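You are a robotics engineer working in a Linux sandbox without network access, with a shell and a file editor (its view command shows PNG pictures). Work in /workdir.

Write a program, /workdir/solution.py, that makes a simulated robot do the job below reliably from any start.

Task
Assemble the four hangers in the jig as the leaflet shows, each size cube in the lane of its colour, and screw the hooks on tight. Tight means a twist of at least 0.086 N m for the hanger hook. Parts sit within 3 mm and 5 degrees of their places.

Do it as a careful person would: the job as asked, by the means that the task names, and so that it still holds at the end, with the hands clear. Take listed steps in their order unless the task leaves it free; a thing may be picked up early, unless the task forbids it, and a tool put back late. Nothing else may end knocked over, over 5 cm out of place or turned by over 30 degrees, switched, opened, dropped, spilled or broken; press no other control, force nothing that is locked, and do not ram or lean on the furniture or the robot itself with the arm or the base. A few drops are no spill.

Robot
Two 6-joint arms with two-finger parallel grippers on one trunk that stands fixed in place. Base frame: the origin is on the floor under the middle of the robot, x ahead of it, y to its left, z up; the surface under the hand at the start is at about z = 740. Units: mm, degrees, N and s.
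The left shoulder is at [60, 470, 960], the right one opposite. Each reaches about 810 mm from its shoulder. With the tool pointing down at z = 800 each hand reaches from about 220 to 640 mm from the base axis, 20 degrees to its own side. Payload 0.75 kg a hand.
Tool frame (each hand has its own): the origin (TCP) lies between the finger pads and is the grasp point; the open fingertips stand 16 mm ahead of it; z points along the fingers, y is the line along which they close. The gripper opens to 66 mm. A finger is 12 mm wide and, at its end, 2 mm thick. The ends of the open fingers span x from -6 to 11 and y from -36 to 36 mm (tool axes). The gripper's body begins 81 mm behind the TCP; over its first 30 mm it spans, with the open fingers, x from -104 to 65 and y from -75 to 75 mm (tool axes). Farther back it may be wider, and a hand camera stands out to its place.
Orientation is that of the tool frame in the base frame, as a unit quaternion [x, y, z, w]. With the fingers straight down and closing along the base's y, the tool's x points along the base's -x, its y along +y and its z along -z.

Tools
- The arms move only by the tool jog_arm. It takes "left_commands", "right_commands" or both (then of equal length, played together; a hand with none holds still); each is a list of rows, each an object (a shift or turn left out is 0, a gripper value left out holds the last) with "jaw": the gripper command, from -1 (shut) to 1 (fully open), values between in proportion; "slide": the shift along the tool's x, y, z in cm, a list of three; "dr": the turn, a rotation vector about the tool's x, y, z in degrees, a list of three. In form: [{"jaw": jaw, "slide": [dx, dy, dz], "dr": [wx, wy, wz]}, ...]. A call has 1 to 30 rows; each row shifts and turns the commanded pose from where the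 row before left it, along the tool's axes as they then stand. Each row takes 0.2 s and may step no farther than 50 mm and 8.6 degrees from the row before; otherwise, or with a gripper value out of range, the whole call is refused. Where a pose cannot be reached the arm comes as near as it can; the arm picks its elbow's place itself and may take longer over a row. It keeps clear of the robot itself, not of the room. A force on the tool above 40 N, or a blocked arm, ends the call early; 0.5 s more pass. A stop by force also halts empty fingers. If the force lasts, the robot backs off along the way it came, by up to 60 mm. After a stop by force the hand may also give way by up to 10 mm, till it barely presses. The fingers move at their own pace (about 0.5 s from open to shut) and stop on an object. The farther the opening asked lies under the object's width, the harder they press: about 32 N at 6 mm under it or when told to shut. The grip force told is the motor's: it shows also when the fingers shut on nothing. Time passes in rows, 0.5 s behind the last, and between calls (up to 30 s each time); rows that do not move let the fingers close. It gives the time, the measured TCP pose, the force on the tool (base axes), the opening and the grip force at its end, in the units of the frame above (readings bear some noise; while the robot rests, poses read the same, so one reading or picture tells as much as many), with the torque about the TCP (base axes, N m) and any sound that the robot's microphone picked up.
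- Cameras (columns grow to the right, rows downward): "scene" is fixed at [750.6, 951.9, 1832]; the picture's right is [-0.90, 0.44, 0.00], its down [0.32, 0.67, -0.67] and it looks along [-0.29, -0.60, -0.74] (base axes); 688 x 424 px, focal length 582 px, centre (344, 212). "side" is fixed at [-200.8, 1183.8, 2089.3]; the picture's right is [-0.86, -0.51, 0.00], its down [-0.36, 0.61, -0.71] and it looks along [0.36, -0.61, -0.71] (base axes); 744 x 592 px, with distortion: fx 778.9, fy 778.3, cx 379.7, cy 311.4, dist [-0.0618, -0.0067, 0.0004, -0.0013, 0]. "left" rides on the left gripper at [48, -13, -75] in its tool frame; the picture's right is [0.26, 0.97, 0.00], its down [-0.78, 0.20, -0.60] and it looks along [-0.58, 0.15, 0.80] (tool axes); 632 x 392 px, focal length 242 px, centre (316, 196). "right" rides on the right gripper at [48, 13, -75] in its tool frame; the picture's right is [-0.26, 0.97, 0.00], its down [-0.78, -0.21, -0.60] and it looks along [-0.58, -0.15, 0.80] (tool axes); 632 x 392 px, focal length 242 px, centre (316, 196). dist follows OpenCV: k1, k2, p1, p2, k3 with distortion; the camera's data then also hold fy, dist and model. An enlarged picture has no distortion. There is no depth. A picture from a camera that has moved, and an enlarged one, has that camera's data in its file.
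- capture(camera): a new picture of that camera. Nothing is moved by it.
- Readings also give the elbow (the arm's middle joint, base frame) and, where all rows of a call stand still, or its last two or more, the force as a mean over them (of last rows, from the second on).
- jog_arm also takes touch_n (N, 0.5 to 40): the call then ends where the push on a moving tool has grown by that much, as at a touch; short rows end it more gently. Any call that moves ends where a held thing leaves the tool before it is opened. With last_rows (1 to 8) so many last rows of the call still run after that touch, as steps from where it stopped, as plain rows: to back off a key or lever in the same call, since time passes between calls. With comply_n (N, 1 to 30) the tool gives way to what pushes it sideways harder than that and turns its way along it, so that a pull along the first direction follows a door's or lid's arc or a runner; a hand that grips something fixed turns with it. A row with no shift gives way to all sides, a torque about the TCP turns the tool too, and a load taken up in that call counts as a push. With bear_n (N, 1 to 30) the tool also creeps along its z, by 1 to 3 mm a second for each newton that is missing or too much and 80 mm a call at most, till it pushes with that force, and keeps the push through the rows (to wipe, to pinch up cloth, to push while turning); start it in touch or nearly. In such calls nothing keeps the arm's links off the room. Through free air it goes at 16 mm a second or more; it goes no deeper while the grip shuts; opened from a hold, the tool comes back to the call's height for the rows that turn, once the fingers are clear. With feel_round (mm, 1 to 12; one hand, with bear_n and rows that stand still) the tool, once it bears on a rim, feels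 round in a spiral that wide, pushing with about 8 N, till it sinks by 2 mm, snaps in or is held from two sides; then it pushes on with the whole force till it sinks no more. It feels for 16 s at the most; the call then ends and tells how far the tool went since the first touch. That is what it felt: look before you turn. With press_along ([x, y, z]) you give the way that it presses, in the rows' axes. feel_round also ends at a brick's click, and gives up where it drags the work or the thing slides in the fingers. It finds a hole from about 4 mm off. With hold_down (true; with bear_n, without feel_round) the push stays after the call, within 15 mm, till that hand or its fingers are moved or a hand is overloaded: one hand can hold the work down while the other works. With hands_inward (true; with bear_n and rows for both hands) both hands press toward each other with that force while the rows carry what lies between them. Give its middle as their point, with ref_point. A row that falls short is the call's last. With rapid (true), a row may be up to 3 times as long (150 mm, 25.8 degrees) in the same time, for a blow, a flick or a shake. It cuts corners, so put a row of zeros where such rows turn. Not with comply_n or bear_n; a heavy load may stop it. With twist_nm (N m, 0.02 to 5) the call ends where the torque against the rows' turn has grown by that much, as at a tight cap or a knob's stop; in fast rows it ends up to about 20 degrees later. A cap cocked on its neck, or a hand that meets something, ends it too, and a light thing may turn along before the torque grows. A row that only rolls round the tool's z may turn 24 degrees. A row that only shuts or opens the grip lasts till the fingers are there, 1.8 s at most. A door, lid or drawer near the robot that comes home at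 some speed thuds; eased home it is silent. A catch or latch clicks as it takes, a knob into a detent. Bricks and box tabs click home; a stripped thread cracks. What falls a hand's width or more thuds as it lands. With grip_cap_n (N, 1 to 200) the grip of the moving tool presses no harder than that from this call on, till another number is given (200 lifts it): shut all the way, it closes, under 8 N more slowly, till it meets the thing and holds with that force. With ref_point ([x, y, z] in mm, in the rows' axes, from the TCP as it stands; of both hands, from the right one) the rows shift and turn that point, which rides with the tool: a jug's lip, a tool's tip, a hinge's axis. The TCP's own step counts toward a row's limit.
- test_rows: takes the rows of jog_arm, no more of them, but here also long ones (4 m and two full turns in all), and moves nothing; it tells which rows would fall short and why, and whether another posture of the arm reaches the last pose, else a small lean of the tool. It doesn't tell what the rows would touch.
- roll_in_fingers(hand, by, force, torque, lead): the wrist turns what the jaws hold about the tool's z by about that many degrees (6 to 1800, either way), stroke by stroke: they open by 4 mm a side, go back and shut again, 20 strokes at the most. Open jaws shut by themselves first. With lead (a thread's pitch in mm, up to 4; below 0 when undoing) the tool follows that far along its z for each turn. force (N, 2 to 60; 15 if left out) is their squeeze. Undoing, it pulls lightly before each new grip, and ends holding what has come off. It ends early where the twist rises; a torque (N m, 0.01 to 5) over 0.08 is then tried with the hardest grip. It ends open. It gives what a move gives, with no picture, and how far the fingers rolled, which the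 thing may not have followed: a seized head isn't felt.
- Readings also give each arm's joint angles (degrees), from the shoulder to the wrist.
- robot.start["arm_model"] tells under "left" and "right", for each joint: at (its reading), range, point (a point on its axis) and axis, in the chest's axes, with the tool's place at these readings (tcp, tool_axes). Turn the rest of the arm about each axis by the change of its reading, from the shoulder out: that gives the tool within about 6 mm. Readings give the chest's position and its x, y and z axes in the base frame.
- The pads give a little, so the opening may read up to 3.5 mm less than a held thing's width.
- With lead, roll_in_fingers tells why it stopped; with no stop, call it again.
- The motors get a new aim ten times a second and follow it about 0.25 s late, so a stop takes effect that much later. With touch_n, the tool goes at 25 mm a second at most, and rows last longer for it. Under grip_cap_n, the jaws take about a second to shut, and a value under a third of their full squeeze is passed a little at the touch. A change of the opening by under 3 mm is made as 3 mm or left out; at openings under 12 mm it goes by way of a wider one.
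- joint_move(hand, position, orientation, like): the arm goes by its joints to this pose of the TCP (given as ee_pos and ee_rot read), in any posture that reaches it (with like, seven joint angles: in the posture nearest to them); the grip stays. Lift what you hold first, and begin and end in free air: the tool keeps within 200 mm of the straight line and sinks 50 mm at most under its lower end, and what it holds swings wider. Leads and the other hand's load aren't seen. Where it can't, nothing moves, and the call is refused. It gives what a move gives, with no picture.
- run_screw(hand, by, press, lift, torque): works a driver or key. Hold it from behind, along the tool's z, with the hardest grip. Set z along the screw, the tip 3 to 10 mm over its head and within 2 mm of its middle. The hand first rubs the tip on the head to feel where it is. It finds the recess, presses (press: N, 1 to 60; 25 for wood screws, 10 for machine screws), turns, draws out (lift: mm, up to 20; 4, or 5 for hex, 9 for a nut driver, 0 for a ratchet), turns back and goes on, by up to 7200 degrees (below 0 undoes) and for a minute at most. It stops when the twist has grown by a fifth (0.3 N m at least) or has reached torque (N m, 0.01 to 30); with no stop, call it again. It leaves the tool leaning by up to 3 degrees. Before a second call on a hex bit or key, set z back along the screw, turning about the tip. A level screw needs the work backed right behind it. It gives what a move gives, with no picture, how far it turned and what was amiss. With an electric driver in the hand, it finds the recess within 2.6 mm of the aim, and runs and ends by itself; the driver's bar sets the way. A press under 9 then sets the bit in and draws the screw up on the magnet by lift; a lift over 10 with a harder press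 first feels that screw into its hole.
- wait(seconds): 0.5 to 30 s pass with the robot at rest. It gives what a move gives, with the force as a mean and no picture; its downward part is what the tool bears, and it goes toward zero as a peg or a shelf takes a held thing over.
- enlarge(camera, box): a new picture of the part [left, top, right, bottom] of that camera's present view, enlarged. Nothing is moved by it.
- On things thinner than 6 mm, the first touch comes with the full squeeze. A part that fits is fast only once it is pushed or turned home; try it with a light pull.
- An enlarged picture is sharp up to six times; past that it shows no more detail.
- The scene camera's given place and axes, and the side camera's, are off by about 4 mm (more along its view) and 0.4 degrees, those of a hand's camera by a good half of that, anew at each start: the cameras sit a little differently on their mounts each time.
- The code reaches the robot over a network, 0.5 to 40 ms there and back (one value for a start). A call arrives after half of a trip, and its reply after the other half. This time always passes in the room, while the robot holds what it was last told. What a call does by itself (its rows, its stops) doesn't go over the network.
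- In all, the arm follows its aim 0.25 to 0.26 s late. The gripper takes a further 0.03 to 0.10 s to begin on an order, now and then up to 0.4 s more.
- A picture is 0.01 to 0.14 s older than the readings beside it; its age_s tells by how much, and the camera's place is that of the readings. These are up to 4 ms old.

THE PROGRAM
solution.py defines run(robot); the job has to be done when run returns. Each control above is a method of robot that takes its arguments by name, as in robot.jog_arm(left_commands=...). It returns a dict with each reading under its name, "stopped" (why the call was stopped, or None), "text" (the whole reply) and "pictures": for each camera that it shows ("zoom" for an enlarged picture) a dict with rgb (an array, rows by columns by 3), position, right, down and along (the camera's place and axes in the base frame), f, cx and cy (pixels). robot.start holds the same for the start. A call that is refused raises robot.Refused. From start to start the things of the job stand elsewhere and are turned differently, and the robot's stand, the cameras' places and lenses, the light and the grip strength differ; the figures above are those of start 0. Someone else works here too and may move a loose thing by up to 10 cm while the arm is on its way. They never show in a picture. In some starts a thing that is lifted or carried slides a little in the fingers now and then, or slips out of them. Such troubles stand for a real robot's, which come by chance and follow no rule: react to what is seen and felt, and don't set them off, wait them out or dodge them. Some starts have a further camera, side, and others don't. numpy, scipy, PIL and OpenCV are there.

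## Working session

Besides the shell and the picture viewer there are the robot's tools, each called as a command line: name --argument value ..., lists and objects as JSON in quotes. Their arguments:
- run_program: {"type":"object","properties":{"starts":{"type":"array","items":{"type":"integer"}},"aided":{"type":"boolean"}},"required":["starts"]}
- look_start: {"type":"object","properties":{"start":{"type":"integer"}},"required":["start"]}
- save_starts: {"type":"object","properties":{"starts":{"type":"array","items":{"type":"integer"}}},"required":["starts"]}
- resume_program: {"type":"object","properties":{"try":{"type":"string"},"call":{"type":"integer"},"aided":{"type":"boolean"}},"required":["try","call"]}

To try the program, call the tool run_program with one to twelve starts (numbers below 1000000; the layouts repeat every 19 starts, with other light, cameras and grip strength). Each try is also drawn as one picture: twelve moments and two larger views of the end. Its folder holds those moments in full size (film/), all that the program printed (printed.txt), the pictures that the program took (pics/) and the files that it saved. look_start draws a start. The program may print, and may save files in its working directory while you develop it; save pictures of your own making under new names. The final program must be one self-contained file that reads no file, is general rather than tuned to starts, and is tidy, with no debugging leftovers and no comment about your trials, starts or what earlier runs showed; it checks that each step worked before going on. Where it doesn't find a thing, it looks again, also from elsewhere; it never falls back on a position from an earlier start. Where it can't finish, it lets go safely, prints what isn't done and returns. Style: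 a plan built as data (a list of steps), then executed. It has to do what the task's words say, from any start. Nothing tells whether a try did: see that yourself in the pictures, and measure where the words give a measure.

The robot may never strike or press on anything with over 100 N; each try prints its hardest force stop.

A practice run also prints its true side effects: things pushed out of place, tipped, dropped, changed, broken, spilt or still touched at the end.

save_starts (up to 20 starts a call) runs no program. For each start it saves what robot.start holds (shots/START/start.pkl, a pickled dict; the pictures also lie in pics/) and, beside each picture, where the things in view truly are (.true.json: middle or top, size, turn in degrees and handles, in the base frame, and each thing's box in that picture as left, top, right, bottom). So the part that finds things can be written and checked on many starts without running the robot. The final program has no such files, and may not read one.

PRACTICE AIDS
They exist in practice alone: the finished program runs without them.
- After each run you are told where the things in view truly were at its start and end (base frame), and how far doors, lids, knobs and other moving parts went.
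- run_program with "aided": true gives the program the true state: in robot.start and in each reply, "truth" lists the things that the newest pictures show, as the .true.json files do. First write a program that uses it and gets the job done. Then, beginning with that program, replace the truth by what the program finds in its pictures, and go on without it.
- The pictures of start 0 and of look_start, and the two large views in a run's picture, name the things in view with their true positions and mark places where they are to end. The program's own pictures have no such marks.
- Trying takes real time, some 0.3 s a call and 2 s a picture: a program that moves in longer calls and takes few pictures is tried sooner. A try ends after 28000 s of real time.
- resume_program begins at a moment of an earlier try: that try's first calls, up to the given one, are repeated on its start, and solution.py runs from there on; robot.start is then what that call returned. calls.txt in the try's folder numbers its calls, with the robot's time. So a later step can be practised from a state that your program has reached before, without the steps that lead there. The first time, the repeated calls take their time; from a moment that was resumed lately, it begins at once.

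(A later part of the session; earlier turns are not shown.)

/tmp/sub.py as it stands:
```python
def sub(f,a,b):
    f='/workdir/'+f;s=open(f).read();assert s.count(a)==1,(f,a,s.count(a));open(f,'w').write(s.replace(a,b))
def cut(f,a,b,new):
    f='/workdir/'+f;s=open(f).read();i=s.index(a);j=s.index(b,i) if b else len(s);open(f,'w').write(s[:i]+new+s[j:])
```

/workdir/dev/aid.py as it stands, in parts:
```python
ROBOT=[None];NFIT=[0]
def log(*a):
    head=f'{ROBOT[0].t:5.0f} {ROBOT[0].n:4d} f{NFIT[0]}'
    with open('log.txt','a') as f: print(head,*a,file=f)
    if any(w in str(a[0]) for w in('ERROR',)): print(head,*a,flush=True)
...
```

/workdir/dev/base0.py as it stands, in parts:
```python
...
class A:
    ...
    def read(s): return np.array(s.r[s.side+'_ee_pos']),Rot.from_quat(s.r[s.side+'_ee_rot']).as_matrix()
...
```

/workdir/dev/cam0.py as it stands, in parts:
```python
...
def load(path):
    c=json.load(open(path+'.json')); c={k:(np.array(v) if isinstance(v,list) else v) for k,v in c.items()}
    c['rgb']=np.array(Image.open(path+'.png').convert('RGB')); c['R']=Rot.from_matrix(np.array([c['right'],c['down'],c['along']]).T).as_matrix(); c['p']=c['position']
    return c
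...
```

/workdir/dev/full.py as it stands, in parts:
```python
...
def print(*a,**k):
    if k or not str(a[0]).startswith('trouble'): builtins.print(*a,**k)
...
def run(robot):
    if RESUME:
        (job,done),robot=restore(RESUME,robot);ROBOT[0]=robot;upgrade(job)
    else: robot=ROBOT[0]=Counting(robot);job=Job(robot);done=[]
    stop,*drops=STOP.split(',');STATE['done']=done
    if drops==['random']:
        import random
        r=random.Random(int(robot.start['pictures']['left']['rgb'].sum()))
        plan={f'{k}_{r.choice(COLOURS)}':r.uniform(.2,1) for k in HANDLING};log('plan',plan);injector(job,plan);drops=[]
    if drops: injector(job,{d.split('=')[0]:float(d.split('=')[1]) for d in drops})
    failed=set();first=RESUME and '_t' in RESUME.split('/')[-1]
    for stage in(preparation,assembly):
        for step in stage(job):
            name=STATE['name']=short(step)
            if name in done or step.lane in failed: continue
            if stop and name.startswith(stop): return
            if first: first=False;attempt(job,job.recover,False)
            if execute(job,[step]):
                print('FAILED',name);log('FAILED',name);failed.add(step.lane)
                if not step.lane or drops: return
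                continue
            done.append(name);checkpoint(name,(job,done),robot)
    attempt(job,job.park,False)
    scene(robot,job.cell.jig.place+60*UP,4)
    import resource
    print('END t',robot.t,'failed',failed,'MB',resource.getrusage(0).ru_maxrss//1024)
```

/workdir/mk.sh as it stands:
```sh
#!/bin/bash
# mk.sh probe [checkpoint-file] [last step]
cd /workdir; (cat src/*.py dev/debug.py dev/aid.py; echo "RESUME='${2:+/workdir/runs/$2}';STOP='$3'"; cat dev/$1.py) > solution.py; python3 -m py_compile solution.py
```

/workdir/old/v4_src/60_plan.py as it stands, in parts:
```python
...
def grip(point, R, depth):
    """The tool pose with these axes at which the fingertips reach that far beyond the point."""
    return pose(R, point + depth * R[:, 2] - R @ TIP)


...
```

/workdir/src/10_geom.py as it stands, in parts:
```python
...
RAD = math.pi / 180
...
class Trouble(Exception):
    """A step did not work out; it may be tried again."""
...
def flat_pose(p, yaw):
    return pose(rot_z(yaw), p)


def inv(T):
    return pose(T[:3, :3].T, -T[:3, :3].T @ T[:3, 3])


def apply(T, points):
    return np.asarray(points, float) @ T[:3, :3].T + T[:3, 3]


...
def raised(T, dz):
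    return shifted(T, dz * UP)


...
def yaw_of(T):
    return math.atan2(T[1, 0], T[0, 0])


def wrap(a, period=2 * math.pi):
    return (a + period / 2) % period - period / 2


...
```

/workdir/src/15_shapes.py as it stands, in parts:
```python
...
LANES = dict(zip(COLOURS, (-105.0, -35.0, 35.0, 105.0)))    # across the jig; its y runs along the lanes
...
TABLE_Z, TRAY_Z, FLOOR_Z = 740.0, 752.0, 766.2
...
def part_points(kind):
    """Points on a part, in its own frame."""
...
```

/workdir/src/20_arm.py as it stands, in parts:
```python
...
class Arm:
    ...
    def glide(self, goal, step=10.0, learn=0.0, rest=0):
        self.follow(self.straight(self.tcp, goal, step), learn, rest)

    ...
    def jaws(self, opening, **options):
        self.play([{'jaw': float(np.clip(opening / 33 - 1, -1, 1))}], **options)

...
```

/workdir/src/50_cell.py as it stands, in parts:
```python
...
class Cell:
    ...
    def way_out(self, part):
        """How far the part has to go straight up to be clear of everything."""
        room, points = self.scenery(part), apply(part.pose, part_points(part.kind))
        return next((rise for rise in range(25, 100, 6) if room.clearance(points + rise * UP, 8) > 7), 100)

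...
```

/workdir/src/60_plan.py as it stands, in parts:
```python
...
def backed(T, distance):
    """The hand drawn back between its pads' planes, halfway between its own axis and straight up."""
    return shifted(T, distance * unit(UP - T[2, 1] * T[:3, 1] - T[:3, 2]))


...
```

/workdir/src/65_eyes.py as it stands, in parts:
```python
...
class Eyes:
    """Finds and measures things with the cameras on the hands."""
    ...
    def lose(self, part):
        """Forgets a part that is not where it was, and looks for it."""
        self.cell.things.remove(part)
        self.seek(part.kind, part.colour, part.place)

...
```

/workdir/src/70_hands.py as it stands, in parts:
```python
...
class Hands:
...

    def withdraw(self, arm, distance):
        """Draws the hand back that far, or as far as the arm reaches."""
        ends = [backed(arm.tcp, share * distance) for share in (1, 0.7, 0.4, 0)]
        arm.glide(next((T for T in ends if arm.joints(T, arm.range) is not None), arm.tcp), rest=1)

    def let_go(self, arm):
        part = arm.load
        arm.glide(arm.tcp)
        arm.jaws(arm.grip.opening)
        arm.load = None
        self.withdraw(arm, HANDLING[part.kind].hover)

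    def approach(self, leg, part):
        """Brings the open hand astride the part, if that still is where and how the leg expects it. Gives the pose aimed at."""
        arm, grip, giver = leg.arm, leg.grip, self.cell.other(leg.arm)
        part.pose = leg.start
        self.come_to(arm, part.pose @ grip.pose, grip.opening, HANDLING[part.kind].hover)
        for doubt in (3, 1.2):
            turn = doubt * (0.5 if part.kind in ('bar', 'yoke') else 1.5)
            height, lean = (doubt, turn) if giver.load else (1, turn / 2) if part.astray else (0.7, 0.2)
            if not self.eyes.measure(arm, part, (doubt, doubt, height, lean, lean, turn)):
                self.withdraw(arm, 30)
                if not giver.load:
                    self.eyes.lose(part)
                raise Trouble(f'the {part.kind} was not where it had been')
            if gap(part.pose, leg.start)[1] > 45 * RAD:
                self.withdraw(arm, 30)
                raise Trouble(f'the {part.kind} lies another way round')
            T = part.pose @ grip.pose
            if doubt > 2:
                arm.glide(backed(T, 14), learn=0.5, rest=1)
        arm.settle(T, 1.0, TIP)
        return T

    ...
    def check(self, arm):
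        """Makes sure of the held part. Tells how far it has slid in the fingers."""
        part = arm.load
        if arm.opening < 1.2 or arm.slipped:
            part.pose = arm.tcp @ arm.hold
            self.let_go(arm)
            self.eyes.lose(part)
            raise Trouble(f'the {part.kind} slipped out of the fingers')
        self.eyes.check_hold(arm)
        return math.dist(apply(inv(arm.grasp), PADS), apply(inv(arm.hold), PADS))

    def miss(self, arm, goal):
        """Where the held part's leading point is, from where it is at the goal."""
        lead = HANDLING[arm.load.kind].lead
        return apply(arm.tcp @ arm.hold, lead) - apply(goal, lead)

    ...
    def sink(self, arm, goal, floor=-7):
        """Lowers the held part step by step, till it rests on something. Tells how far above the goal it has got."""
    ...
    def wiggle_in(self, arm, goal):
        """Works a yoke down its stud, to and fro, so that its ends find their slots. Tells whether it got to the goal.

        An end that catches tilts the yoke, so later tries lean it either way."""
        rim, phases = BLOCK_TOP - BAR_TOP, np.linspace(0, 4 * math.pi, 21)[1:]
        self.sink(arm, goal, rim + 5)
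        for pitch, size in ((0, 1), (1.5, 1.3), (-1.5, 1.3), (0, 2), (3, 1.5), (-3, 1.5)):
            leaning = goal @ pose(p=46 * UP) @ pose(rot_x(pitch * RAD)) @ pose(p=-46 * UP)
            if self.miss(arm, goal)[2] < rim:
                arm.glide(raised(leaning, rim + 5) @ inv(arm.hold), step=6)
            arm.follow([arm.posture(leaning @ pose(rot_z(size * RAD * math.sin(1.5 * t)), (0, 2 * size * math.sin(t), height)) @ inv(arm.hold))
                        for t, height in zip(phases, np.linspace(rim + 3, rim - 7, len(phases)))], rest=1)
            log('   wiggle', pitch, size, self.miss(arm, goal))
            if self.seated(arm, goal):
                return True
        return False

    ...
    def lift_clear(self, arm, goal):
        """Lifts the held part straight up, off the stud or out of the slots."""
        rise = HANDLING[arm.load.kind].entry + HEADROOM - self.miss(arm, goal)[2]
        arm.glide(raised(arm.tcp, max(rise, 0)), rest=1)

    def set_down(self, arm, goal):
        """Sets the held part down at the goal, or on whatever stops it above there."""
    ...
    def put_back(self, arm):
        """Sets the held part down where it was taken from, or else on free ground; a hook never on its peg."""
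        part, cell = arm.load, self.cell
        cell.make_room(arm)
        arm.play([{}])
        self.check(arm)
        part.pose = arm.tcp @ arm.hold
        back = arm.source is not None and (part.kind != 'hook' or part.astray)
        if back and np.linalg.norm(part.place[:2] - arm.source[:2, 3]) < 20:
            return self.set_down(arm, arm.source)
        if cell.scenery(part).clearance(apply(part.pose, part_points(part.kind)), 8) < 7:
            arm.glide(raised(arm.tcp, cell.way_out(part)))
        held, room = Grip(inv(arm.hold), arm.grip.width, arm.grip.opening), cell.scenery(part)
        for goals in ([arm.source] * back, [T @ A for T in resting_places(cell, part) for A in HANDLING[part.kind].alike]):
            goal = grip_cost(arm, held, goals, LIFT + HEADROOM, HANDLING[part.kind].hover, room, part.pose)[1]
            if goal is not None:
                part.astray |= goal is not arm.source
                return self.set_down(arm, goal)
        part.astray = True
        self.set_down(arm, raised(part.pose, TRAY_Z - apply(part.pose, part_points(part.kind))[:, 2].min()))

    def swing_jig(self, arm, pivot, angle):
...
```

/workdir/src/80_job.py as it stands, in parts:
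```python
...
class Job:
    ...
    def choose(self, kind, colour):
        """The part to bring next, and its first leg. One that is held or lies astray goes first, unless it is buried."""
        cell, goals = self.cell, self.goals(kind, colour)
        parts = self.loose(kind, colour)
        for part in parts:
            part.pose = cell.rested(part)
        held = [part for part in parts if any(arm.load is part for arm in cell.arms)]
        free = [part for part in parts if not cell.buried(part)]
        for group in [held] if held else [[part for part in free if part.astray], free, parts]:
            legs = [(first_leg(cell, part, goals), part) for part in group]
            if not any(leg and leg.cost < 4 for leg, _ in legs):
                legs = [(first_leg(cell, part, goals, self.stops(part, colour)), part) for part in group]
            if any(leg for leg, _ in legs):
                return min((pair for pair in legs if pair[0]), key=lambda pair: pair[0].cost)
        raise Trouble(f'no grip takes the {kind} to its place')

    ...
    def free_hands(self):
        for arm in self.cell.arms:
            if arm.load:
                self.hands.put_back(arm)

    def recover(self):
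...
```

```bash
cd /workdir; cat > /tmp/e1.py <<'E'
exec(open('/tmp/sub.py').read())
f='src/70_hands.py'
sub(f,'''    def withdraw(self, arm, distance):
        """Draws the hand back that far, or as far as the arm reaches."""
        ends = [backed(arm.tcp, share * distance) for share in (1, 0.7, 0.4, 0)]
''','''    def withdraw(self, arm, distance, way=backed):
        """Draws the hand back, or up, that far, or as far as the arm reaches."""
        ends = [way(arm.tcp, share * distance) for share in (1, 0.85, 0.7, 0.4, 0)]
''')
sub(f,'''        if arm.opening < 1.2 or arm.slipped:
            part.pose = arm.tcp @ arm.hold
            self.let_go(arm)
            self.eyes.lose(part)
            raise''','''        if arm.opening < (7 if part.kind in ('yoke', 'cube') else 1.2) or arm.slipped:
            self.give_up(arm)
            raise''')
sub(f,'''    def approach(self, leg, part):''','''    def give_up(self, arm):
        """Opens the hand where it is, and looks what has become of the part."""
        part = arm.load
        part.pose = arm.tcp @ arm.hold
        try:
            self.let_go(arm)
        finally:
            if not arm.load:
                self.eyes.lose(part)

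    def approach(self, leg, part):''')
sub(f,'''        arm.glide(arm.tcp)
        arm.jaws(arm.grip.opening)
        arm.load = None
''','''        with suppress(Trouble):
            arm.glide(arm.tcp)
        arm.jaws(arm.grip.opening)
        arm.load = None
''')
sub(f,'''            if self.miss(arm, goal)[2] < rim:
                arm.glide(raised(leaning, rim + 5) @ inv(arm.hold), step=6)
''','''            top = max(self.miss(arm, goal)[2], rim + 3)
            if self.miss(arm, goal)[2] < rim:
                arm.glide(raised(leaning, top + 2) @ inv(arm.hold), step=6)
''')
sub(f,"np.linspace(rim + 3, rim - 7, len(phases))","np.linspace(top, top - 10, len(phases))")
sub(f,"        arm.glide(raised(arm.tcp, max(rise, 0)), rest=1)","        self.withdraw(arm, max(rise, 0), raised)")
sub(f,"            arm.glide(raised(arm.tcp, cell.way_out(part)))","            self.withdraw(arm, cell.way_out(part), raised)")
sub(f,'''        part.astray = True
        self.set_down(arm, raised(part.pose, TRAY_Z - apply(part.pose, part_points(part.kind))[:, 2].min()))
''','''        raise Trouble(f'there is no place to put the {part.kind}')

    def put_down(self, arm):
        """Lowers the held part onto whatever lies under it, and leaves it there."""
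        T = arm.tcp @ arm.hold
        with suppress(Trouble):
            self.sink(arm, raised(T, TABLE_Z - apply(T, part_points(arm.load.kind))[:, 2].min()))
        self.give_up(arm)
''')
f='src/80_job.py'
sub(f,'''        for arm in self.cell.arms:
            if arm.load:
                self.hands.put_back(arm)
''','''        for arm, release in product(self.cell.arms, (self.hands.put_back, self.hands.put_back, self.hands.put_down)):
            if arm.load:
                try:
                    release(arm)
                except Trouble as trouble:
                    print(f'trouble: {trouble}')
                    log('TROUBLE freeing', trouble)
''')
sub(f,'''        raise Trouble(f'no grip takes the {kind} to its place')''','''        for part in [part for part in parts if part.astray and not held][:1]:
            self.eyes.lose(part)
        raise Trouble(f'no grip takes the {kind} to its place')''')
E
python3 /tmp/e1.py; sed -n 1,40p src/10_geom.py; grep -n "def raised" -A3 src/10_geom.py
```

```text
import math
from dataclasses import dataclass
from functools import lru_cache, partial
from itertools import islice, product
from typing import Callable

import cv2
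import numpy as np
from scipy.optimize import least_squares
from scipy.spatial.transform import Rotation

RAD = math.pi / 180
UP = np.array([0.0, 0.0, 1.0])


class Trouble(Exception):
    """A step did not work out; it may be tried again."""


class Missing(Exception):
    """A part is nowhere to be seen, so a step has to be given up."""


# ---------------------------------------------------------------- geometry

def rot_x(a):
    c, s = math.cos(a), math.sin(a)
    return np.array([[1, 0, 0], [0, c, -s], [0, s, c]])


def rot_y(a):
    c, s = math.cos(a), math.sin(a)
    return np.array([[c, 0, s], [0, 1, 0], [-s, 0, c]])


def rot_z(a):
    c, s = math.cos(a), math.sin(a)
    return np.array([[c, -s, 0], [s, c, 0], [0, 0, 1]])


74:def raised(T, dz):
75-    return shifted(T, dz * UP)
76-
77-
```

```bash
cd /workdir; sed -i 's/^from dataclasses import dataclass/from contextlib import suppress\nfrom dataclasses import dataclass/' src/10_geom.py
cat >> dev/aid.py <<'E'
def truths(): return ROBOT[0].capture(camera='scene').get('truth') or []
def true_skew(colour):
    J=truths();c=[t for t in J if t['name'].startswith(colour)];j=[t for t in J if 'jig' in t['name']]
    return round((c[0]['yaw']-j[0]['yaw']+45)%90-45) if c and j else None
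_skew=Eyes.skew
def _skew2(s,arm,cube):
    a=_skew(s,arm,cube);log('SKEW',cube.colour,round(a/RAD,1),'true',true_skew(cube.colour));return a
Eyes.skew=_skew2
def verdict(job):
    J=truths();j=[t for t in J if 'jig' in t['name']]
    if not j: return
    B=job.cell.jig.pose;T=flat_pose(j[0]['centre'],yaw_of(B)+wrap((j[0]['yaw']+90)*RAD-yaw_of(B),math.pi));out=[]
    for colour,x in LANES.items():
        row=[]
        for kind,z in (('bar',813),('yoke',807),('cube',844),('hook',889)):
            c=[(apply(inv(T),t['centre'])[:2]-(x,0),t) for t in J if kind in t['name'] and (kind!='cube' or colour in t['name'])]
            d,t=min(c,key=lambda p:np.linalg.norm(p[0])) if c else (np.array([99,99]),None)
            if np.linalg.norm(d)>20: row.append(kind+' NONE');continue
            yaw=(t['yaw']-j[0]['yaw']+45)%90-45
            row.append(f"{kind[0]} {np.linalg.norm(d):.0f},{t['centre'][2]-z:.0f}"+(f",y{yaw:.0f}" if kind=='cube' else '')+(f",t{t['tilt']}" if t['tilt'] else ''))
        out.append(colour[0].upper()+': '+' '.join(row))
    log('VERDICT',' | '.join(out))
E
sed -i 's/^    scene(robot,job.cell.jig.place+60\*UP,4)/    verdict(job);scene(robot,job.cell.jig.place+60*UP,4)/' dev/full.py; ./mk.sh full "" ""; cp -r src old/v5_src
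```

```text
(no output)
```

run_program --starts '[200,202,203,204,206,208,211,214,215,216]' --aided true

```text
start 200: the program ran to its end; ended at 1991 s after 1400 calls; force stops 0; side effects: none; picture: runs/049_start200/film.png
truly, at the start (base frame, mm): hanger jig middle [465.0, -20.0, 771.0], turned -90.0 degrees; hanger bar middle [435.0, 283.0, 799.0], turned -90.0 degrees; hanger yoke middle [435.0, -323.0, 781.0], turned -90.0 degrees; red size cube middle [686.0, 261.0, 748.0], turned 39.0 degrees; hanger bar middle [490.0, 283.0, 799.0], turned -90.0 degrees; hanger yoke middle [490.0, -323.0, 781.0], turned -90.0 degrees; yellow size cube middle [384.0, 248.0, 760.0], turned 169.0 degrees; hanger bar middle [545.0, 283.0, 799.0], turned -90.0 degrees; hanger yoke middle [545.0, -323.0, 781.0], turned -90.0 degrees; green size cube middle [347.0, 418.0, 760.0], turned 177.0 degrees; hanger bar middle [600.0, 283.0, 799.0], turned -90.0 degrees; hanger yoke middle [600.0, -323.0, 781.0], turned -90.0 degrees; blue size cube middle [658.0, 354.0, 748.0], turned 120.0 degrees; hanger hook middle [355.0, -225.0, 789.0], turned 0.0 degrees; hanger hook middle [355.0, -293.0, 789.0], turned 0.0 degrees; hanger hook middle [355.0, -361.0, 789.0], turned 0.0 degrees
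truly, at the end (base frame, mm): hanger jig middle [465.0, -20.0, 771.0], turned -90.0 degrees; hanger bar middle [360.0, -20.0, 813.0], turned -90.0 degrees; hanger yoke middle [430.0, -20.0, 807.0], turned -90.0 degrees; red size cube middle [360.0, -20.0, 844.0], turned 87.0 degrees; hanger bar middle [430.0, -20.0, 813.0], turned -90.0 degrees; hanger yoke middle [360.0, -20.0, 807.0], turned -90.0 degrees; yellow size cube middle [429.0, -20.0, 844.0], turned 90.0 degrees; hanger bar middle [500.0, -20.0, 813.0], turned -90.0 degrees; hanger yoke middle [500.0, -20.0, 807.0], turned -90.0 degrees; green size cube middle [500.0, -20.0, 844.0], turned 179.0 degrees; hanger bar middle [570.0, -20.0, 813.0], turned -90.0 degrees; hanger yoke middle [569.0, -20.0, 807.0], turned -90.0 degrees; blue size cube middle [570.0, -20.0, 844.0], turned -4.0 degrees; hanger hook middle [570.0, -20.0, 889.0], turned -16.0 degrees; hanger hook middle [430.0, -20.0, 889.0], turned -138.0 degrees; hanger hook middle [360.0, -20.0, 889.0], turned -124.0 degrees
END t 1991.0 failed set() MB 193

start 202: the program ran to its end; ended at 1957 s after 1322 calls; force stops 0; side effects: none; picture: runs/049_start202/film.png
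truly, at the start (base frame, mm): hanger jig middle [415.0, 30.0, 771.0], turned -90.0 degrees; hanger bar middle [385.0, 333.0, 799.0], turned -90.0 degrees; hanger yoke middle [385.0, -273.0, 781.0], turned -90.0 degrees; red size cube middle [608.0, 376.0, 748.0], turned -35.0 degrees; hanger bar middle [440.0, 333.0, 799.0], turned -90.0 degrees; hanger yoke middle [440.0, -273.0, 781.0], turned -90.0 degrees; yellow size cube middle [234.0, 322.0, 748.0], turned 94.0 degrees; hanger bar middle [495.0, 333.0, 799.0], turned -90.0 degrees; hanger yoke middle [495.0, -273.0, 781.0], turned -90.0 degrees; green size cube middle [642.0, 305.0, 748.0], turned 90.0 degrees; hanger bar middle [550.0, 333.0, 799.0], turned -90.0 degrees; hanger yoke middle [550.0, -273.0, 781.0], turned -90.0 degrees; blue size cube middle [328.0, 378.0, 760.0], turned -112.0 degrees; hanger hook middle [305.0, -175.0, 789.0], turned 0.0 degrees; hanger hook middle [305.0, -243.0, 789.0], turned 0.0 degrees; hanger hook middle [305.0, -311.0, 789.0], turned 0.0 degrees
truly, at the end (base frame, mm): hanger jig middle [416.0, 32.0, 771.0], turned -90.0 degrees; hanger bar middle [381.0, 32.0, 813.0], turned -90.0 degrees; hanger yoke middle [522.0, 32.0, 807.0], turned -90.0 degrees; red size cube middle [312.0, 32.0, 844.0], turned -90.0 degrees; hanger bar middle [451.0, 32.0, 813.0], turned -90.0 degrees; hanger yoke middle [381.0, 32.0, 807.0], turned -90.0 degrees; yellow size cube middle [382.0, 33.0, 844.0], turned -179.0 degrees; hanger bar middle [311.0, 32.0, 813.0], turned -90.0 degrees; hanger yoke middle [311.0, 32.0, 807.0], turned -90.0 degrees; green size cube middle [451.0, 32.0, 844.0], turned 86.0 degrees; hanger bar middle [522.0, 33.0, 813.0], turned -90.0 degrees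; hanger yoke middle [451.0, 32.0, 807.0], turned -90.0 degrees; blue size cube middle [521.0, 33.0, 844.0], turned -90.0 degrees; hanger hook middle [521.0, 33.0, 889.0], turned -170.0 degrees; hanger hook middle [451.0, 32.0, 889.0], turned -169.0 degrees; hanger hook middle [381.0, 32.0, 889.0], turned -135.0 degrees
END t 1956.8 failed set() MB 286

start 203: the program ran to its end; ended at 2128 s after 1421 calls; force stops 0; side effects: none; picture: runs/049_start203/film.png
truly, at the start (base frame, mm): hanger jig middle [515.0, -70.0, 771.0], turned -90.0 degrees; hanger bar middle [485.0, 233.0, 799.0], turned -90.0 degrees; hanger yoke middle [485.0, -373.0, 781.0], turned -90.0 degrees; red size cube middle [391.0, 325.0, 760.0], turned -179.0 degrees; hanger bar middle [540.0, 233.0, 799.0], turned -90.0 degrees; hanger yoke middle [540.0, -373.0, 781.0], turned -90.0 degrees; yellow size cube middle [374.0, 188.0, 760.0], turned 113.0 degrees; hanger bar middle [595.0, 233.0, 799.0], turned -90.0 degrees; hanger yoke middle [595.0, -373.0, 781.0], turned -90.0 degrees; green size cube middle [361.0, 338.0, 760.0], turned 83.0 degrees; hanger bar middle [650.0, 233.0, 799.0], turned -90.0 degrees; hanger yoke middle [650.0, -373.0, 781.0], turned -90.0 degrees; blue size cube middle [409.0, 427.0, 748.0], turned -164.0 degrees; hanger hook middle [405.0, -275.0, 789.0], turned 0.0 degrees; hanger hook middle [405.0, -343.0, 789.0], turned 0.0 degrees; hanger hook middle [405.0, -411.0, 789.0], turned 0.0 degrees
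truly, at the end (base frame, mm): hanger jig middle [502.0, -73.0, 771.0], turned -95.0 degrees; hanger bar middle [398.0, -64.0, 813.0], turned -95.0 degrees; hanger yoke middle [467.0, -70.0, 807.0], turned -95.0 degrees; red size cube middle [398.0, -64.0, 844.0], turned 176.0 degrees; hanger bar middle [607.0, -81.0, 813.0], turned -95.0 degrees; hanger yoke middle [607.0, -82.0, 807.0], turned -95.0 degrees; yellow size cube middle [467.0, -71.0, 844.0], turned 176.0 degrees; hanger bar middle [467.0, -70.0, 813.0], turned -95.0 degrees; hanger yoke middle [537.0, -76.0, 807.0], turned -95.0 degrees; green size cube middle [538.0, -76.0, 844.0], turned 86.0 degrees; hanger bar middle [537.0, -76.0, 813.0], turned -95.0 degrees; hanger yoke middle [398.0, -65.0, 807.0], turned -95.0 degrees; blue size cube middle [608.0, -81.0, 844.0], turned 179.0 degrees; hanger hook middle [468.0, -70.0, 889.0], turned -34.0 degrees; hanger hook middle [398.0, -64.0, 889.0], turned -56.0 degrees; hanger hook middle [537.0, -76.0, 889.0], turned -147.0 degrees
END t 2127.7 failed set() MB 188

start 204: the program ran to its end; ended at 1566 s after 1084 calls; force stops 0; side effects: none; picture: runs/049_start204/film.png
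truly, at the start (base frame, mm): hanger jig middle [426.0, -94.0, 771.0], turned 90.0 degrees; hanger bar middle [385.0, 183.0, 799.0], turned -90.0 degrees; hanger yoke middle [385.0, -423.0, 781.0], turned -90.0 degrees; red size cube middle [264.0, 369.0, 748.0], turned -176.0 degrees; hanger bar middle [440.0, 183.0, 799.0], turned -90.0 degrees; hanger yoke middle [440.0, -423.0, 781.0], turned -90.0 degrees; yellow size cube middle [338.0, 335.0, 748.0], turned -160.0 degrees; hanger bar middle [495.0, 183.0, 799.0], turned -90.0 degrees; hanger yoke middle [495.0, -423.0, 781.0], turned -90.0 degrees; green size cube middle [236.0, 163.0, 748.0], turned 30.0 degrees; hanger bar middle [550.0, 183.0, 799.0], turned -90.0 degrees; hanger yoke middle [550.0, -423.0, 781.0], turned -90.0 degrees; blue size cube middle [604.0, 254.0, 748.0], turned -112.0 degrees; hanger hook middle [305.0, -325.0, 789.0], turned 0.0 degrees; hanger hook middle [305.0, -393.0, 789.0], turned 0.0 degrees; hanger hook middle [305.0, -461.0, 789.0], turned 0.0 degrees
truly, at the end (base frame, mm): hanger jig middle [426.0, -93.0, 771.0], turned 90.0 degrees; hanger bar middle [391.0, -93.0, 813.0], turned -90.0 degrees; hanger yoke middle [321.0, -94.0, 807.0], turned -90.0 degrees; red size cube middle [532.0, -93.0, 844.0], turned -179.0 degrees; hanger bar middle [321.0, -94.0, 813.0], turned -90.0 degrees; hanger yoke middle [461.0, -93.0, 807.0], turned -90.0 degrees; yellow size cube middle [462.0, -93.0, 844.0], turned 93.0 degrees; hanger bar middle [461.0, -93.0, 813.0], turned -90.0 degrees; hanger yoke middle [391.0, -93.0, 807.0], turned -90.0 degrees; green size cube middle [392.0, -93.0, 844.0], turned 89.0 degrees; hanger bar middle [531.0, -93.0, 813.0], turned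 -90.0 degrees; hanger yoke middle [531.0, -93.0, 807.0], turned -90.0 degrees; blue size cube middle [321.0, -93.0, 844.0], turned -180.0 degrees; hanger hook middle [461.0, -93.0, 889.0], turned -131.0 degrees; hanger hook middle [391.0, -93.0, 889.0], turned -140.0 degrees; hanger hook middle [321.0, -93.0, 894.0], turned 108.0 degrees
FAILED screw_blue
END t 1565.9 failed {'blue'} MB 285

start 206: the program ran to its end; ended at 1618 s after 1130 calls; force stops 0; side effects: none; picture: runs/049_start206/film.png
truly, at the start (base frame, mm): hanger jig middle [465.0, -120.0, 771.0], turned -90.0 degrees; hanger bar middle [435.0, 183.0, 799.0], turned -90.0 degrees; hanger yoke middle [435.0, -423.0, 781.0], turned -90.0 degrees; red size cube middle [340.0, 196.0, 760.0], turned 165.0 degrees; hanger bar middle [490.0, 183.0, 799.0], turned -90.0 degrees; hanger yoke middle [490.0, -423.0, 781.0], turned -90.0 degrees; yellow size cube middle [354.0, 357.0, 748.0], turned -156.0 degrees; hanger bar middle [545.0, 183.0, 799.0], turned -90.0 degrees; hanger yoke middle [545.0, -423.0, 781.0], turned -90.0 degrees; green size cube middle [296.0, 336.0, 748.0], turned -2.0 degrees; hanger bar middle [600.0, 183.0, 799.0], turned -90.0 degrees; hanger yoke middle [600.0, -423.0, 781.0], turned -90.0 degrees; blue size cube middle [440.0, 351.0, 748.0], turned 39.0 degrees; hanger hook middle [355.0, -325.0, 789.0], turned 0.0 degrees; hanger hook middle [355.0, -393.0, 789.0], turned 0.0 degrees; hanger hook middle [355.0, -461.0, 789.0], turned 0.0 degrees
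truly, at the end (base frame, mm): hanger jig middle [465.0, -120.0, 771.0], turned -90.0 degrees; hanger bar middle [500.0, -119.0, 813.0], turned -90.0 degrees; hanger yoke middle [360.0, -119.0, 807.0], turned -90.0 degrees; red size cube middle [360.0, -118.0, 844.0], turned 179.0 degrees; hanger bar middle [360.0, -119.0, 813.0], turned -90.0 degrees; hanger yoke middle [500.0, -119.0, 807.0], turned -90.0 degrees; yellow size cube middle [431.0, -119.0, 844.0], turned -89.0 degrees; hanger bar middle [430.0, -119.0, 813.0], turned -90.0 degrees; hanger yoke middle [430.0, -119.0, 807.0], turned -90.0 degrees; green size cube middle [501.0, -119.0, 844.0], turned 88.0 degrees; hanger bar middle [570.0, -119.0, 813.0], turned -90.0 degrees; hanger yoke middle [570.0, -120.0, 807.0], turned -90.0 degrees; blue size cube middle [570.0, -119.0, 844.0], turned 180.0 degrees; hanger hook middle [430.0, -119.0, 889.0], turned -51.0 degrees; hanger hook middle [360.0, -119.0, 889.0], turned -35.0 degrees; hanger hook middle [500.0, -119.0, 889.0], turned -144.0 degrees
END t 1617.7 failed set() MB 187

start 208: the program ran to its end; ended at 378 s after 139 calls; force stops 0; side effects: none; picture: runs/049_start208/film.png
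truly, at the start (base frame, mm): hanger jig middle [516.0, 33.0, 771.0], turned -91.0 degrees; hanger bar middle [435.0, 333.0, 799.0], turned -90.0 degrees; hanger yoke middle [435.0, -273.0, 781.0], turned -90.0 degrees; red size cube middle [650.0, 391.0, 748.0], turned -63.0 degrees; hanger bar middle [490.0, 333.0, 799.0], turned -90.0 degrees; hanger yoke middle [490.0, -273.0, 781.0], turned -90.0 degrees; yellow size cube middle [373.0, 515.0, 748.0], turned -175.0 degrees; hanger bar middle [545.0, 333.0, 799.0], turned -90.0 degrees; hanger yoke middle [545.0, -273.0, 781.0], turned -90.0 degrees; green size cube middle [394.0, 453.0, 760.0], turned -111.0 degrees; hanger bar middle [600.0, 333.0, 799.0], turned -90.0 degrees; hanger yoke middle [600.0, -273.0, 781.0], turned -90.0 degrees; blue size cube middle [641.0, 324.0, 748.0], turned 52.0 degrees; hanger hook middle [355.0, -175.0, 789.0], turned 0.0 degrees; hanger hook middle [355.0, -243.0, 789.0], turned 0.0 degrees; hanger hook middle [355.0, -311.0, 789.0], turned 0.0 degrees
truly, at the end (base frame, mm): hanger jig middle [516.0, 33.0, 771.0], turned -91.0 degrees; hanger bar middle [435.0, 333.0, 799.0], turned -90.0 degrees; hanger yoke middle [435.0, -273.0, 781.0], turned -90.0 degrees; red size cube middle [650.0, 391.0, 748.0], turned -63.0 degrees; hanger bar middle [490.0, 333.0, 799.0], turned -90.0 degrees; hanger yoke middle [490.0, -273.0, 781.0], turned -90.0 degrees; yellow size cube middle [373.0, 515.0, 748.0], turned -175.0 degrees; hanger bar middle [545.0, 333.0, 799.0], turned -90.0 degrees; hanger yoke middle [545.0, -273.0, 781.0], turned -90.0 degrees; green size cube middle [394.0, 453.0, 760.0], turned -111.0 degrees; hanger bar middle [600.0, 333.0, 799.0], turned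 -90.0 degrees; hanger yoke middle [600.0, -273.0, 781.0], turned -90.0 degrees; blue size cube middle [641.0, 324.0, 748.0], turned 52.0 degrees; hanger hook middle [355.0, -175.0, 789.0], turned 0.0 degrees; hanger hook middle [355.0, -243.0, 789.0], turned 0.0 degrees; hanger hook middle [355.0, -311.0, 789.0], turned 0.0 degrees
FAILED survey

start 211: the program ran to its end; ended at 1832 s after 1247 calls; force stops 0; side effects: none; picture: runs/049_start211/film.png
truly, at the start (base frame, mm): hanger jig middle [479.0, -53.0, 771.0], turned 180.0 degrees; hanger bar middle [435.0, 283.0, 799.0], turned -90.0 degrees; hanger yoke middle [435.0, -323.0, 781.0], turned -90.0 degrees; red size cube middle [343.0, 449.0, 748.0], turned -108.0 degrees; hanger bar middle [490.0, 283.0, 799.0], turned -90.0 degrees; hanger yoke middle [490.0, -323.0, 781.0], turned -90.0 degrees; yellow size cube middle [421.0, 435.0, 748.0], turned 123.0 degrees; hanger bar middle [545.0, 283.0, 799.0], turned -90.0 degrees; hanger yoke middle [545.0, -323.0, 781.0], turned -90.0 degrees; green size cube middle [310.0, 394.0, 760.0], turned -144.0 degrees; hanger bar middle [600.0, 283.0, 799.0], turned -90.0 degrees; hanger yoke middle [600.0, -323.0, 781.0], turned -90.0 degrees; blue size cube middle [375.0, 300.0, 760.0], turned -79.0 degrees; hanger hook middle [355.0, -225.0, 789.0], turned 0.0 degrees; hanger hook middle [355.0, -293.0, 789.0], turned 0.0 degrees; hanger hook middle [355.0, -361.0, 789.0], turned 0.0 degrees
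truly, at the end (base frame, mm): hanger jig middle [479.0, -53.0, 771.0], turned 180.0 degrees; hanger bar middle [480.0, -158.0, 813.0], turned 180.0 degrees; hanger yoke middle [479.0, -88.0, 807.0], turned 180.0 degrees; red size cube middle [480.0, 53.0, 844.0], turned -91.0 degrees; hanger bar middle [479.0, -88.0, 813.0], turned 180.0 degrees; hanger yoke middle [479.0, 52.0, 807.0], turned 180.0 degrees; yellow size cube middle [480.0, -17.0, 844.0], turned -92.0 degrees; hanger bar middle [479.0, -18.0, 813.0], turned 180.0 degrees; hanger yoke middle [479.0, -18.0, 807.0], turned 0.0 degrees; green size cube middle [478.0, -88.0, 844.0], turned -4.0 degrees; hanger bar middle [479.0, 52.0, 813.0], turned 180.0 degrees; hanger yoke middle [479.0, -158.0, 807.0], turned 0.0 degrees; blue size cube middle [480.0, -159.0, 844.0], turned -89.0 degrees; hanger hook middle [480.0, 52.0, 889.0], turned -10.0 degrees; hanger hook middle [479.0, -158.0, 889.0], turned -100.0 degrees; hanger hook middle [479.0, -18.0, 889.0], turned -142.0 degrees
END t 1831.8 failed set() MB 192

start 214: the program ran to its end; ended at 1516 s after 1062 calls; force stops 0; side effects: none; picture: runs/049_start214/film.png
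truly, at the start (base frame, mm): hanger jig middle [379.0, -47.0, 771.0], turned 5.0 degrees; hanger bar middle [385.0, 233.0, 799.0], turned -90.0 degrees; hanger yoke middle [385.0, -373.0, 781.0], turned -90.0 degrees; red size cube middle [619.0, 189.0, 748.0], turned -161.0 degrees; hanger bar middle [440.0, 233.0, 799.0], turned -90.0 degrees; hanger yoke middle [440.0, -373.0, 781.0], turned -90.0 degrees; yellow size cube middle [256.0, 364.0, 760.0], turned -108.0 degrees; hanger bar middle [495.0, 233.0, 799.0], turned -90.0 degrees; hanger yoke middle [495.0, -373.0, 781.0], turned -90.0 degrees; green size cube middle [349.0, 184.0, 760.0], turned -86.0 degrees; hanger bar middle [550.0, 233.0, 799.0], turned -90.0 degrees; hanger yoke middle [550.0, -373.0, 781.0], turned -90.0 degrees; blue size cube middle [602.0, 282.0, 748.0], turned 113.0 degrees; hanger hook middle [305.0, -275.0, 789.0], turned 0.0 degrees; hanger hook middle [305.0, -343.0, 789.0], turned 0.0 degrees; hanger hook middle [305.0, -411.0, 789.0], turned 0.0 degrees
truly, at the end (base frame, mm): hanger jig middle [379.0, -47.0, 771.0], turned 5.0 degrees; hanger bar middle [370.0, 58.0, 813.0], turned -176.0 degrees; hanger yoke middle [376.0, -12.0, 807.0], turned -175.0 degrees; red size cube middle [388.0, -152.0, 844.0], turned -176.0 degrees; hanger bar middle [387.0, -152.0, 813.0], turned -176.0 degrees; hanger yoke middle [382.0, -82.0, 807.0], turned -175.0 degrees; yellow size cube middle [382.0, -81.0, 844.0], turned 4.0 degrees; hanger bar middle [382.0, -82.0, 813.0], turned -176.0 degrees; hanger yoke middle [387.0, -152.0, 807.0], turned -176.0 degrees; green size cube middle [376.0, -13.0, 844.0], turned 3.0 degrees; hanger bar middle [376.0, -12.0, 813.0], turned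 -176.0 degrees; hanger yoke middle [370.0, 58.0, 807.0], turned -175.0 degrees; blue size cube middle [371.0, 57.0, 844.0], turned 95.0 degrees; hanger hook middle [376.0, -12.0, 889.0], turned -136.0 degrees; hanger hook middle [382.0, -82.0, 889.0], turned -149.0 degrees; hanger hook middle [387.0, -152.0, 889.0], turned -141.0 degrees
END t 1516.2 failed set() MB 201

start 215: the program ran to its end; ended at 1632 s after 1147 calls; force stops 0; side effects: none; picture: runs/049_start215/film.png
truly, at the start (base frame, mm): hanger jig middle [515.0, 30.0, 771.0], turned -90.0 degrees; hanger bar middle [485.0, 333.0, 799.0], turned -90.0 degrees; hanger yoke middle [485.0, -273.0, 781.0], turned -90.0 degrees; red size cube middle [699.0, 358.0, 748.0], turned -51.0 degrees; hanger bar middle [540.0, 333.0, 799.0], turned -90.0 degrees; hanger yoke middle [540.0, -273.0, 781.0], turned -90.0 degrees; yellow size cube middle [361.0, 262.0, 760.0], turned 76.0 degrees; hanger bar middle [595.0, 333.0, 799.0], turned -90.0 degrees; hanger yoke middle [595.0, -273.0, 781.0], turned -90.0 degrees; green size cube middle [444.0, 405.0, 760.0], turned -109.0 degrees; hanger bar middle [650.0, 333.0, 799.0], turned -90.0 degrees; hanger yoke middle [650.0, -273.0, 781.0], turned -90.0 degrees; blue size cube middle [330.0, 400.0, 748.0], turned 116.0 degrees; hanger hook middle [405.0, -175.0, 789.0], turned 0.0 degrees; hanger hook middle [405.0, -243.0, 789.0], turned 0.0 degrees; hanger hook middle [405.0, -311.0, 789.0], turned 0.0 degrees
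truly, at the end (base frame, mm): hanger jig middle [492.0, 28.0, 771.0], turned -100.0 degrees; hanger bar middle [388.0, 45.0, 813.0], turned -100.0 degrees; hanger yoke middle [595.0, 10.0, 807.0], turned -100.0 degrees; red size cube middle [389.0, 44.0, 844.0], turned -101.0 degrees; hanger bar middle [457.0, 33.0, 813.0], turned -100.0 degrees; hanger yoke middle [526.0, 22.0, 807.0], turned -100.0 degrees; yellow size cube middle [457.0, 34.0, 844.0], turned -10.0 degrees; hanger bar middle [526.0, 22.0, 813.0], turned -100.0 degrees; hanger yoke middle [457.0, 33.0, 807.0], turned -100.0 degrees; green size cube middle [526.0, 23.0, 844.0], turned 173.0 degrees; hanger bar middle [595.0, 10.0, 813.0], turned -100.0 degrees; hanger yoke middle [388.0, 45.0, 807.0], turned -100.0 degrees; blue size cube middle [596.0, 9.0, 844.0], turned 171.0 degrees; hanger hook middle [595.0, 10.0, 889.0], turned 1.0 degrees; hanger hook middle [526.0, 22.0, 889.0], turned -34.0 degrees; hanger hook middle [388.0, 45.0, 889.0], turned -122.0 degrees
END t 1631.5 failed set() MB 197

start 216: the program ran to its end; ended at 1489 s after 1072 calls; force stops 0; side effects: none; picture: runs/049_start216/film.png
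truly, at the start (base frame, mm): hanger jig middle [415.0, -70.0, 771.0], turned -90.0 degrees; hanger bar middle [385.0, 233.0, 799.0], turned -90.0 degrees; hanger yoke middle [385.0, -373.0, 781.0], turned -90.0 degrees; red size cube middle [276.0, 255.0, 760.0], turned -94.0 degrees; hanger bar middle [440.0, 233.0, 799.0], turned -90.0 degrees; hanger yoke middle [440.0, -373.0, 781.0], turned -90.0 degrees; yellow size cube middle [370.0, 386.0, 748.0], turned 120.0 degrees; hanger bar middle [495.0, 233.0, 799.0], turned -90.0 degrees; hanger yoke middle [495.0, -373.0, 781.0], turned -90.0 degrees; green size cube middle [353.0, 234.0, 760.0], turned 39.0 degrees; hanger bar middle [550.0, 233.0, 799.0], turned -90.0 degrees; hanger yoke middle [550.0, -373.0, 781.0], turned -90.0 degrees; blue size cube middle [237.0, 162.0, 748.0], turned 9.0 degrees; hanger hook middle [305.0, -275.0, 789.0], turned 0.0 degrees; hanger hook middle [305.0, -343.0, 789.0], turned 0.0 degrees; hanger hook middle [305.0, -411.0, 789.0], turned 0.0 degrees
truly, at the end (base frame, mm): hanger jig middle [415.0, -70.0, 771.0], turned -90.0 degrees; hanger bar middle [310.0, -69.0, 813.0], turned -90.0 degrees; hanger yoke middle [380.0, -70.0, 807.0], turned -90.0 degrees; red size cube middle [311.0, -69.0, 844.0], turned 2.0 degrees; hanger bar middle [380.0, -70.0, 813.0], turned -90.0 degrees; hanger yoke middle [310.0, -70.0, 807.0], turned -90.0 degrees; yellow size cube middle [380.0, -70.0, 844.0], turned 89.0 degrees; hanger bar middle [450.0, -70.0, 813.0], turned -90.0 degrees; hanger yoke middle [450.0, -70.0, 807.0], turned -90.0 degrees; green size cube middle [450.0, -69.0, 844.0], turned 90.0 degrees; hanger bar middle [520.0, -70.0, 813.0], turned -90.0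 degrees; hanger yoke middle [520.0, -70.0, 807.0], turned -90.0 degrees; blue size cube middle [521.0, -69.0, 844.0], turned -92.0 degrees; hanger hook middle [450.0, -70.0, 889.0], turned -158.0 degrees; hanger hook middle [380.0, -69.0, 894.0], turned 98.0 degrees; hanger hook middle [310.0, -70.0, 889.0], turned -146.0 degrees
FAILED screw_yellow
END t 1488.7 failed {'yellow'} MB 188
```

```bash
cd /workdir; cat > sum.sh <<'E'
#!/bin/bash
# sum.sh RUN-PREFIX : troubles, skews and verdicts of a batch
for d in runs/$1_start*; do echo "== ${d#runs/}"; grep -E "TROUBLE|FAILED|NOT |SHORT|STUCK|DROPPED|ERROR" $d/log.txt | sed -E 's/^ *[0-9]+ +([0-9]+) f[0-9]+ +/\1 /; s/ +/ /g' | cut -c1-110 | awk '{k=$0; sub(/^[0-9]+ /,"",k); if(k!=p) printf "%s; ", $0; p=k} END{print ""}' | cut -c1-${2:-900}; grep SKEW $d/log.txt | awk '{printf "%s %s/%s ", substr($5,1,1),$6,$8} END{print ""}'; done
E
chmod +x sum.sh; ./sum.sh 049; grep -h VERDICT runs/049_start200/log.txt | cut -c16-
```

```text
== 049_start200
251 SHORT [ 1.36 -0.06 9.22]; 279 STUCK; 305 TROUBLE the bar does not go into its place; 370 STUCK; 382 TROUBLE the bar is not to be seen over the jig; 494 SHORT [0.59 1.26 8.24]; 
b -4.0/-4 b -4.1/-4 b -4.4/-4 b -3.0/-4 g -0.1/-1 y -0.0/0 r -2.5/-3 
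== 049_start202
459 TROUBLE the cube was not where it had been; 752 TROUBLE the hook does not get tight; 814 TROUBLE the right arm was stopped: stopped in row 1 (right hand): the held thing left the tool; the comman; 
b -0.4/0 g -4.3/-4 g -4.3/-4 g -4.2/-4 g -3.9/-4 y 1.3/1 r 0.4/0 
== 049_start203
958 TROUBLE the hook does not get tight; 
b -3.6/-3 b -3.1/-3 b 4.8/5 b 4.6/5 b 3.9/4 g 0.9/1 y 0.8/1 r 1.0/1 
== 049_start204
423 TROUBLE the cube was not where it had been; 1031 TROUBLE the right arm does not reach; 1035 SHORTFALL ['right hand out of reach, approached as far as the arm can: row 7 (row 7: joint 5 at its end (; 1035 TROUBLE the right arm was stopped: it fell short; 1044 TROUBLE the right arm does not reach; 1081 FAILED screw_blue; 
r 1.0/2 y 2.4/3 g -0.7/-1 
== 049_start206
204 STUCK; 
b -0.4/0 g -1.7/-2 y 0.1/1 r -1.1/-1 
== 049_start208
54 TROUBLE not all bars are to be seen; 139 FAILED survey; 

== 049_start211
1027 TROUBLE the cube does not stay square; 
r -0.7/-1 y -1.1/-2 g -3.6/-5 g -4.7/-5 g -4.3/-5 g -4.3/-5 g -4.0/-5 g -3.6/-4 g -3.6/-4 b 1.0/1 
== 049_start214
404 TROUBLE the yoke has slid in the fingers; 
b 1.3/0 g -0.4/-2 y -0.7/-1 r -0.3/-1 
== 049_start215
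210 STUCK; 519 SHORT [ 1.56 -0.74 6.39]; 
b 1.6/1 g 2.5/3 y -0.3/0 r -6.5/-6 r -1.0/-1 
== 049_start216
153 SHORT [ 1.17 -0.53 11.48]; 179 STUCK; 912 TROUBLE the right arm was stopped: stopped in row 1 (right hand): the held thing left the tool; the comman; 920 TROUBLE the right arm does not reach; 956 FAILED screw_yellow; 
b -2.0/-1 g 0.4/0 r 2.5/2 
 VERDICT R: b 0,0 y 0,0 c 0,0,y-3 h 0,0 | Y: b 0,0 y 0,0 c 1,0,y0 h 0,0 | G: b 0,0 y 0,0 c 0,0,y-1 hook NONE | B: b 0,0 y 1,0 c 0,0,y-4 h 0,0
```

```bash
cd /workdir; head -24 runs/049_start208/log.txt | cut -c1-150; cat src/35_find.py | sed -n 1,176p | grep -n "def \|^SKEL" ; sed -n 60,119p dev/lib.py | grep "def "
```

```text
   84   41 f34 misfits [1.7 1.2 2.3 2.  2.1 0.9 1.3 0.8 0.9 0.9 1.2 0.9 1.8 1.5 0.4 0.6]
[calibrate call 41 t 84 cpu 7]
   87   42 f34    tour 114 0.63 [ 348.98  333.39 1027.81]
   89   44 f34    tour 114 0.59 [ 520.    385.09 1042.  ]
   94   46 f34    tour 114 0.46 [195.43 385.4  986.61]
  101   48 f34    tour 114 0.46 [ 430.    205.09 1042.  ]
  110   50 f34    tour 114 0.45 [ 340.    475.09 1042.  ]
  118   52 f34    tour 114 0.46 [ 340.    205.09 1042.  ]
  128   54 f34 TROUBLE not all bars are to be seen
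[survey_t0 call 55 t 128 cpu 31]
  133   56 f34    tour 114 0.67 [ 430.    295.09 1042.  ]
  135   58 f34    tour 114 0.49 [ 430.    475.09 1042.  ]
  138   60 f34    tour 114 0.46 [195.43 385.4  986.61]
  144   62 f34    tour 114 0.55 [275.89 367.94 986.61]
  148   64 f34    tour 114 0.59 [ 520.    385.09 1042.  ]
  157   66 f34    tour 114 0.46 [ 340.    205.09 1042.  ]
  166   68 f34 TROUBLE not all bars are to be seen
[survey_t1 call 69 t 166 cpu 53]
  172   70 f34    tour 114 0.67 [ 430.    295.09 1042.  ]
  175   72 f34    tour 114 0.49 [ 430.    475.09 1042.  ]
  178   74 f34    tour 114 0.46 [195.43 385.4  986.61]
  184   76 f34    tour 114 0.55 [275.89 367.94 986.61]
  190   78 f34    tour 114 0.59 [ 520.    385.09 1042.  ]
  198   80 f34    tour 114 0.46 [ 340.    205.09 1042.  ]
5:def spot_jig(view):
22:def match_jig(view, T):
40:    def middle(self, T, label):
52:    def evidence(self, pieces, x, doubt):
61:def measure_empty_jig(view):
73:def skeleton(corners, spacing):
83:SKELETONS = {
90:def presence(view, kind, points):
92:    def make():
108:def scan(views, kind, places):
137:def face_pattern(text, ink):
147:def face_score(view, T, colour):
163:def way_up(views, T, colour):
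169:def measure_cube(view, colour, place, screens):
def held_set(ss):
def fits(run):
def unfold(r):
def draw(s,pcs,x,text='',before=True):
def show(run,ns,out='/tmp/s.png',cols=3,most=2,redo=False):
def load_ck(path):
        def persistent_load(s,p): return None
def scouts(run):
def kabsch(a,b):
def kind_of(pcs): return {7:'bar',15:'yoke',3:'cube',11:'hook'}.get(len(pcs))
def carries(run):
def hold_of(r):
```

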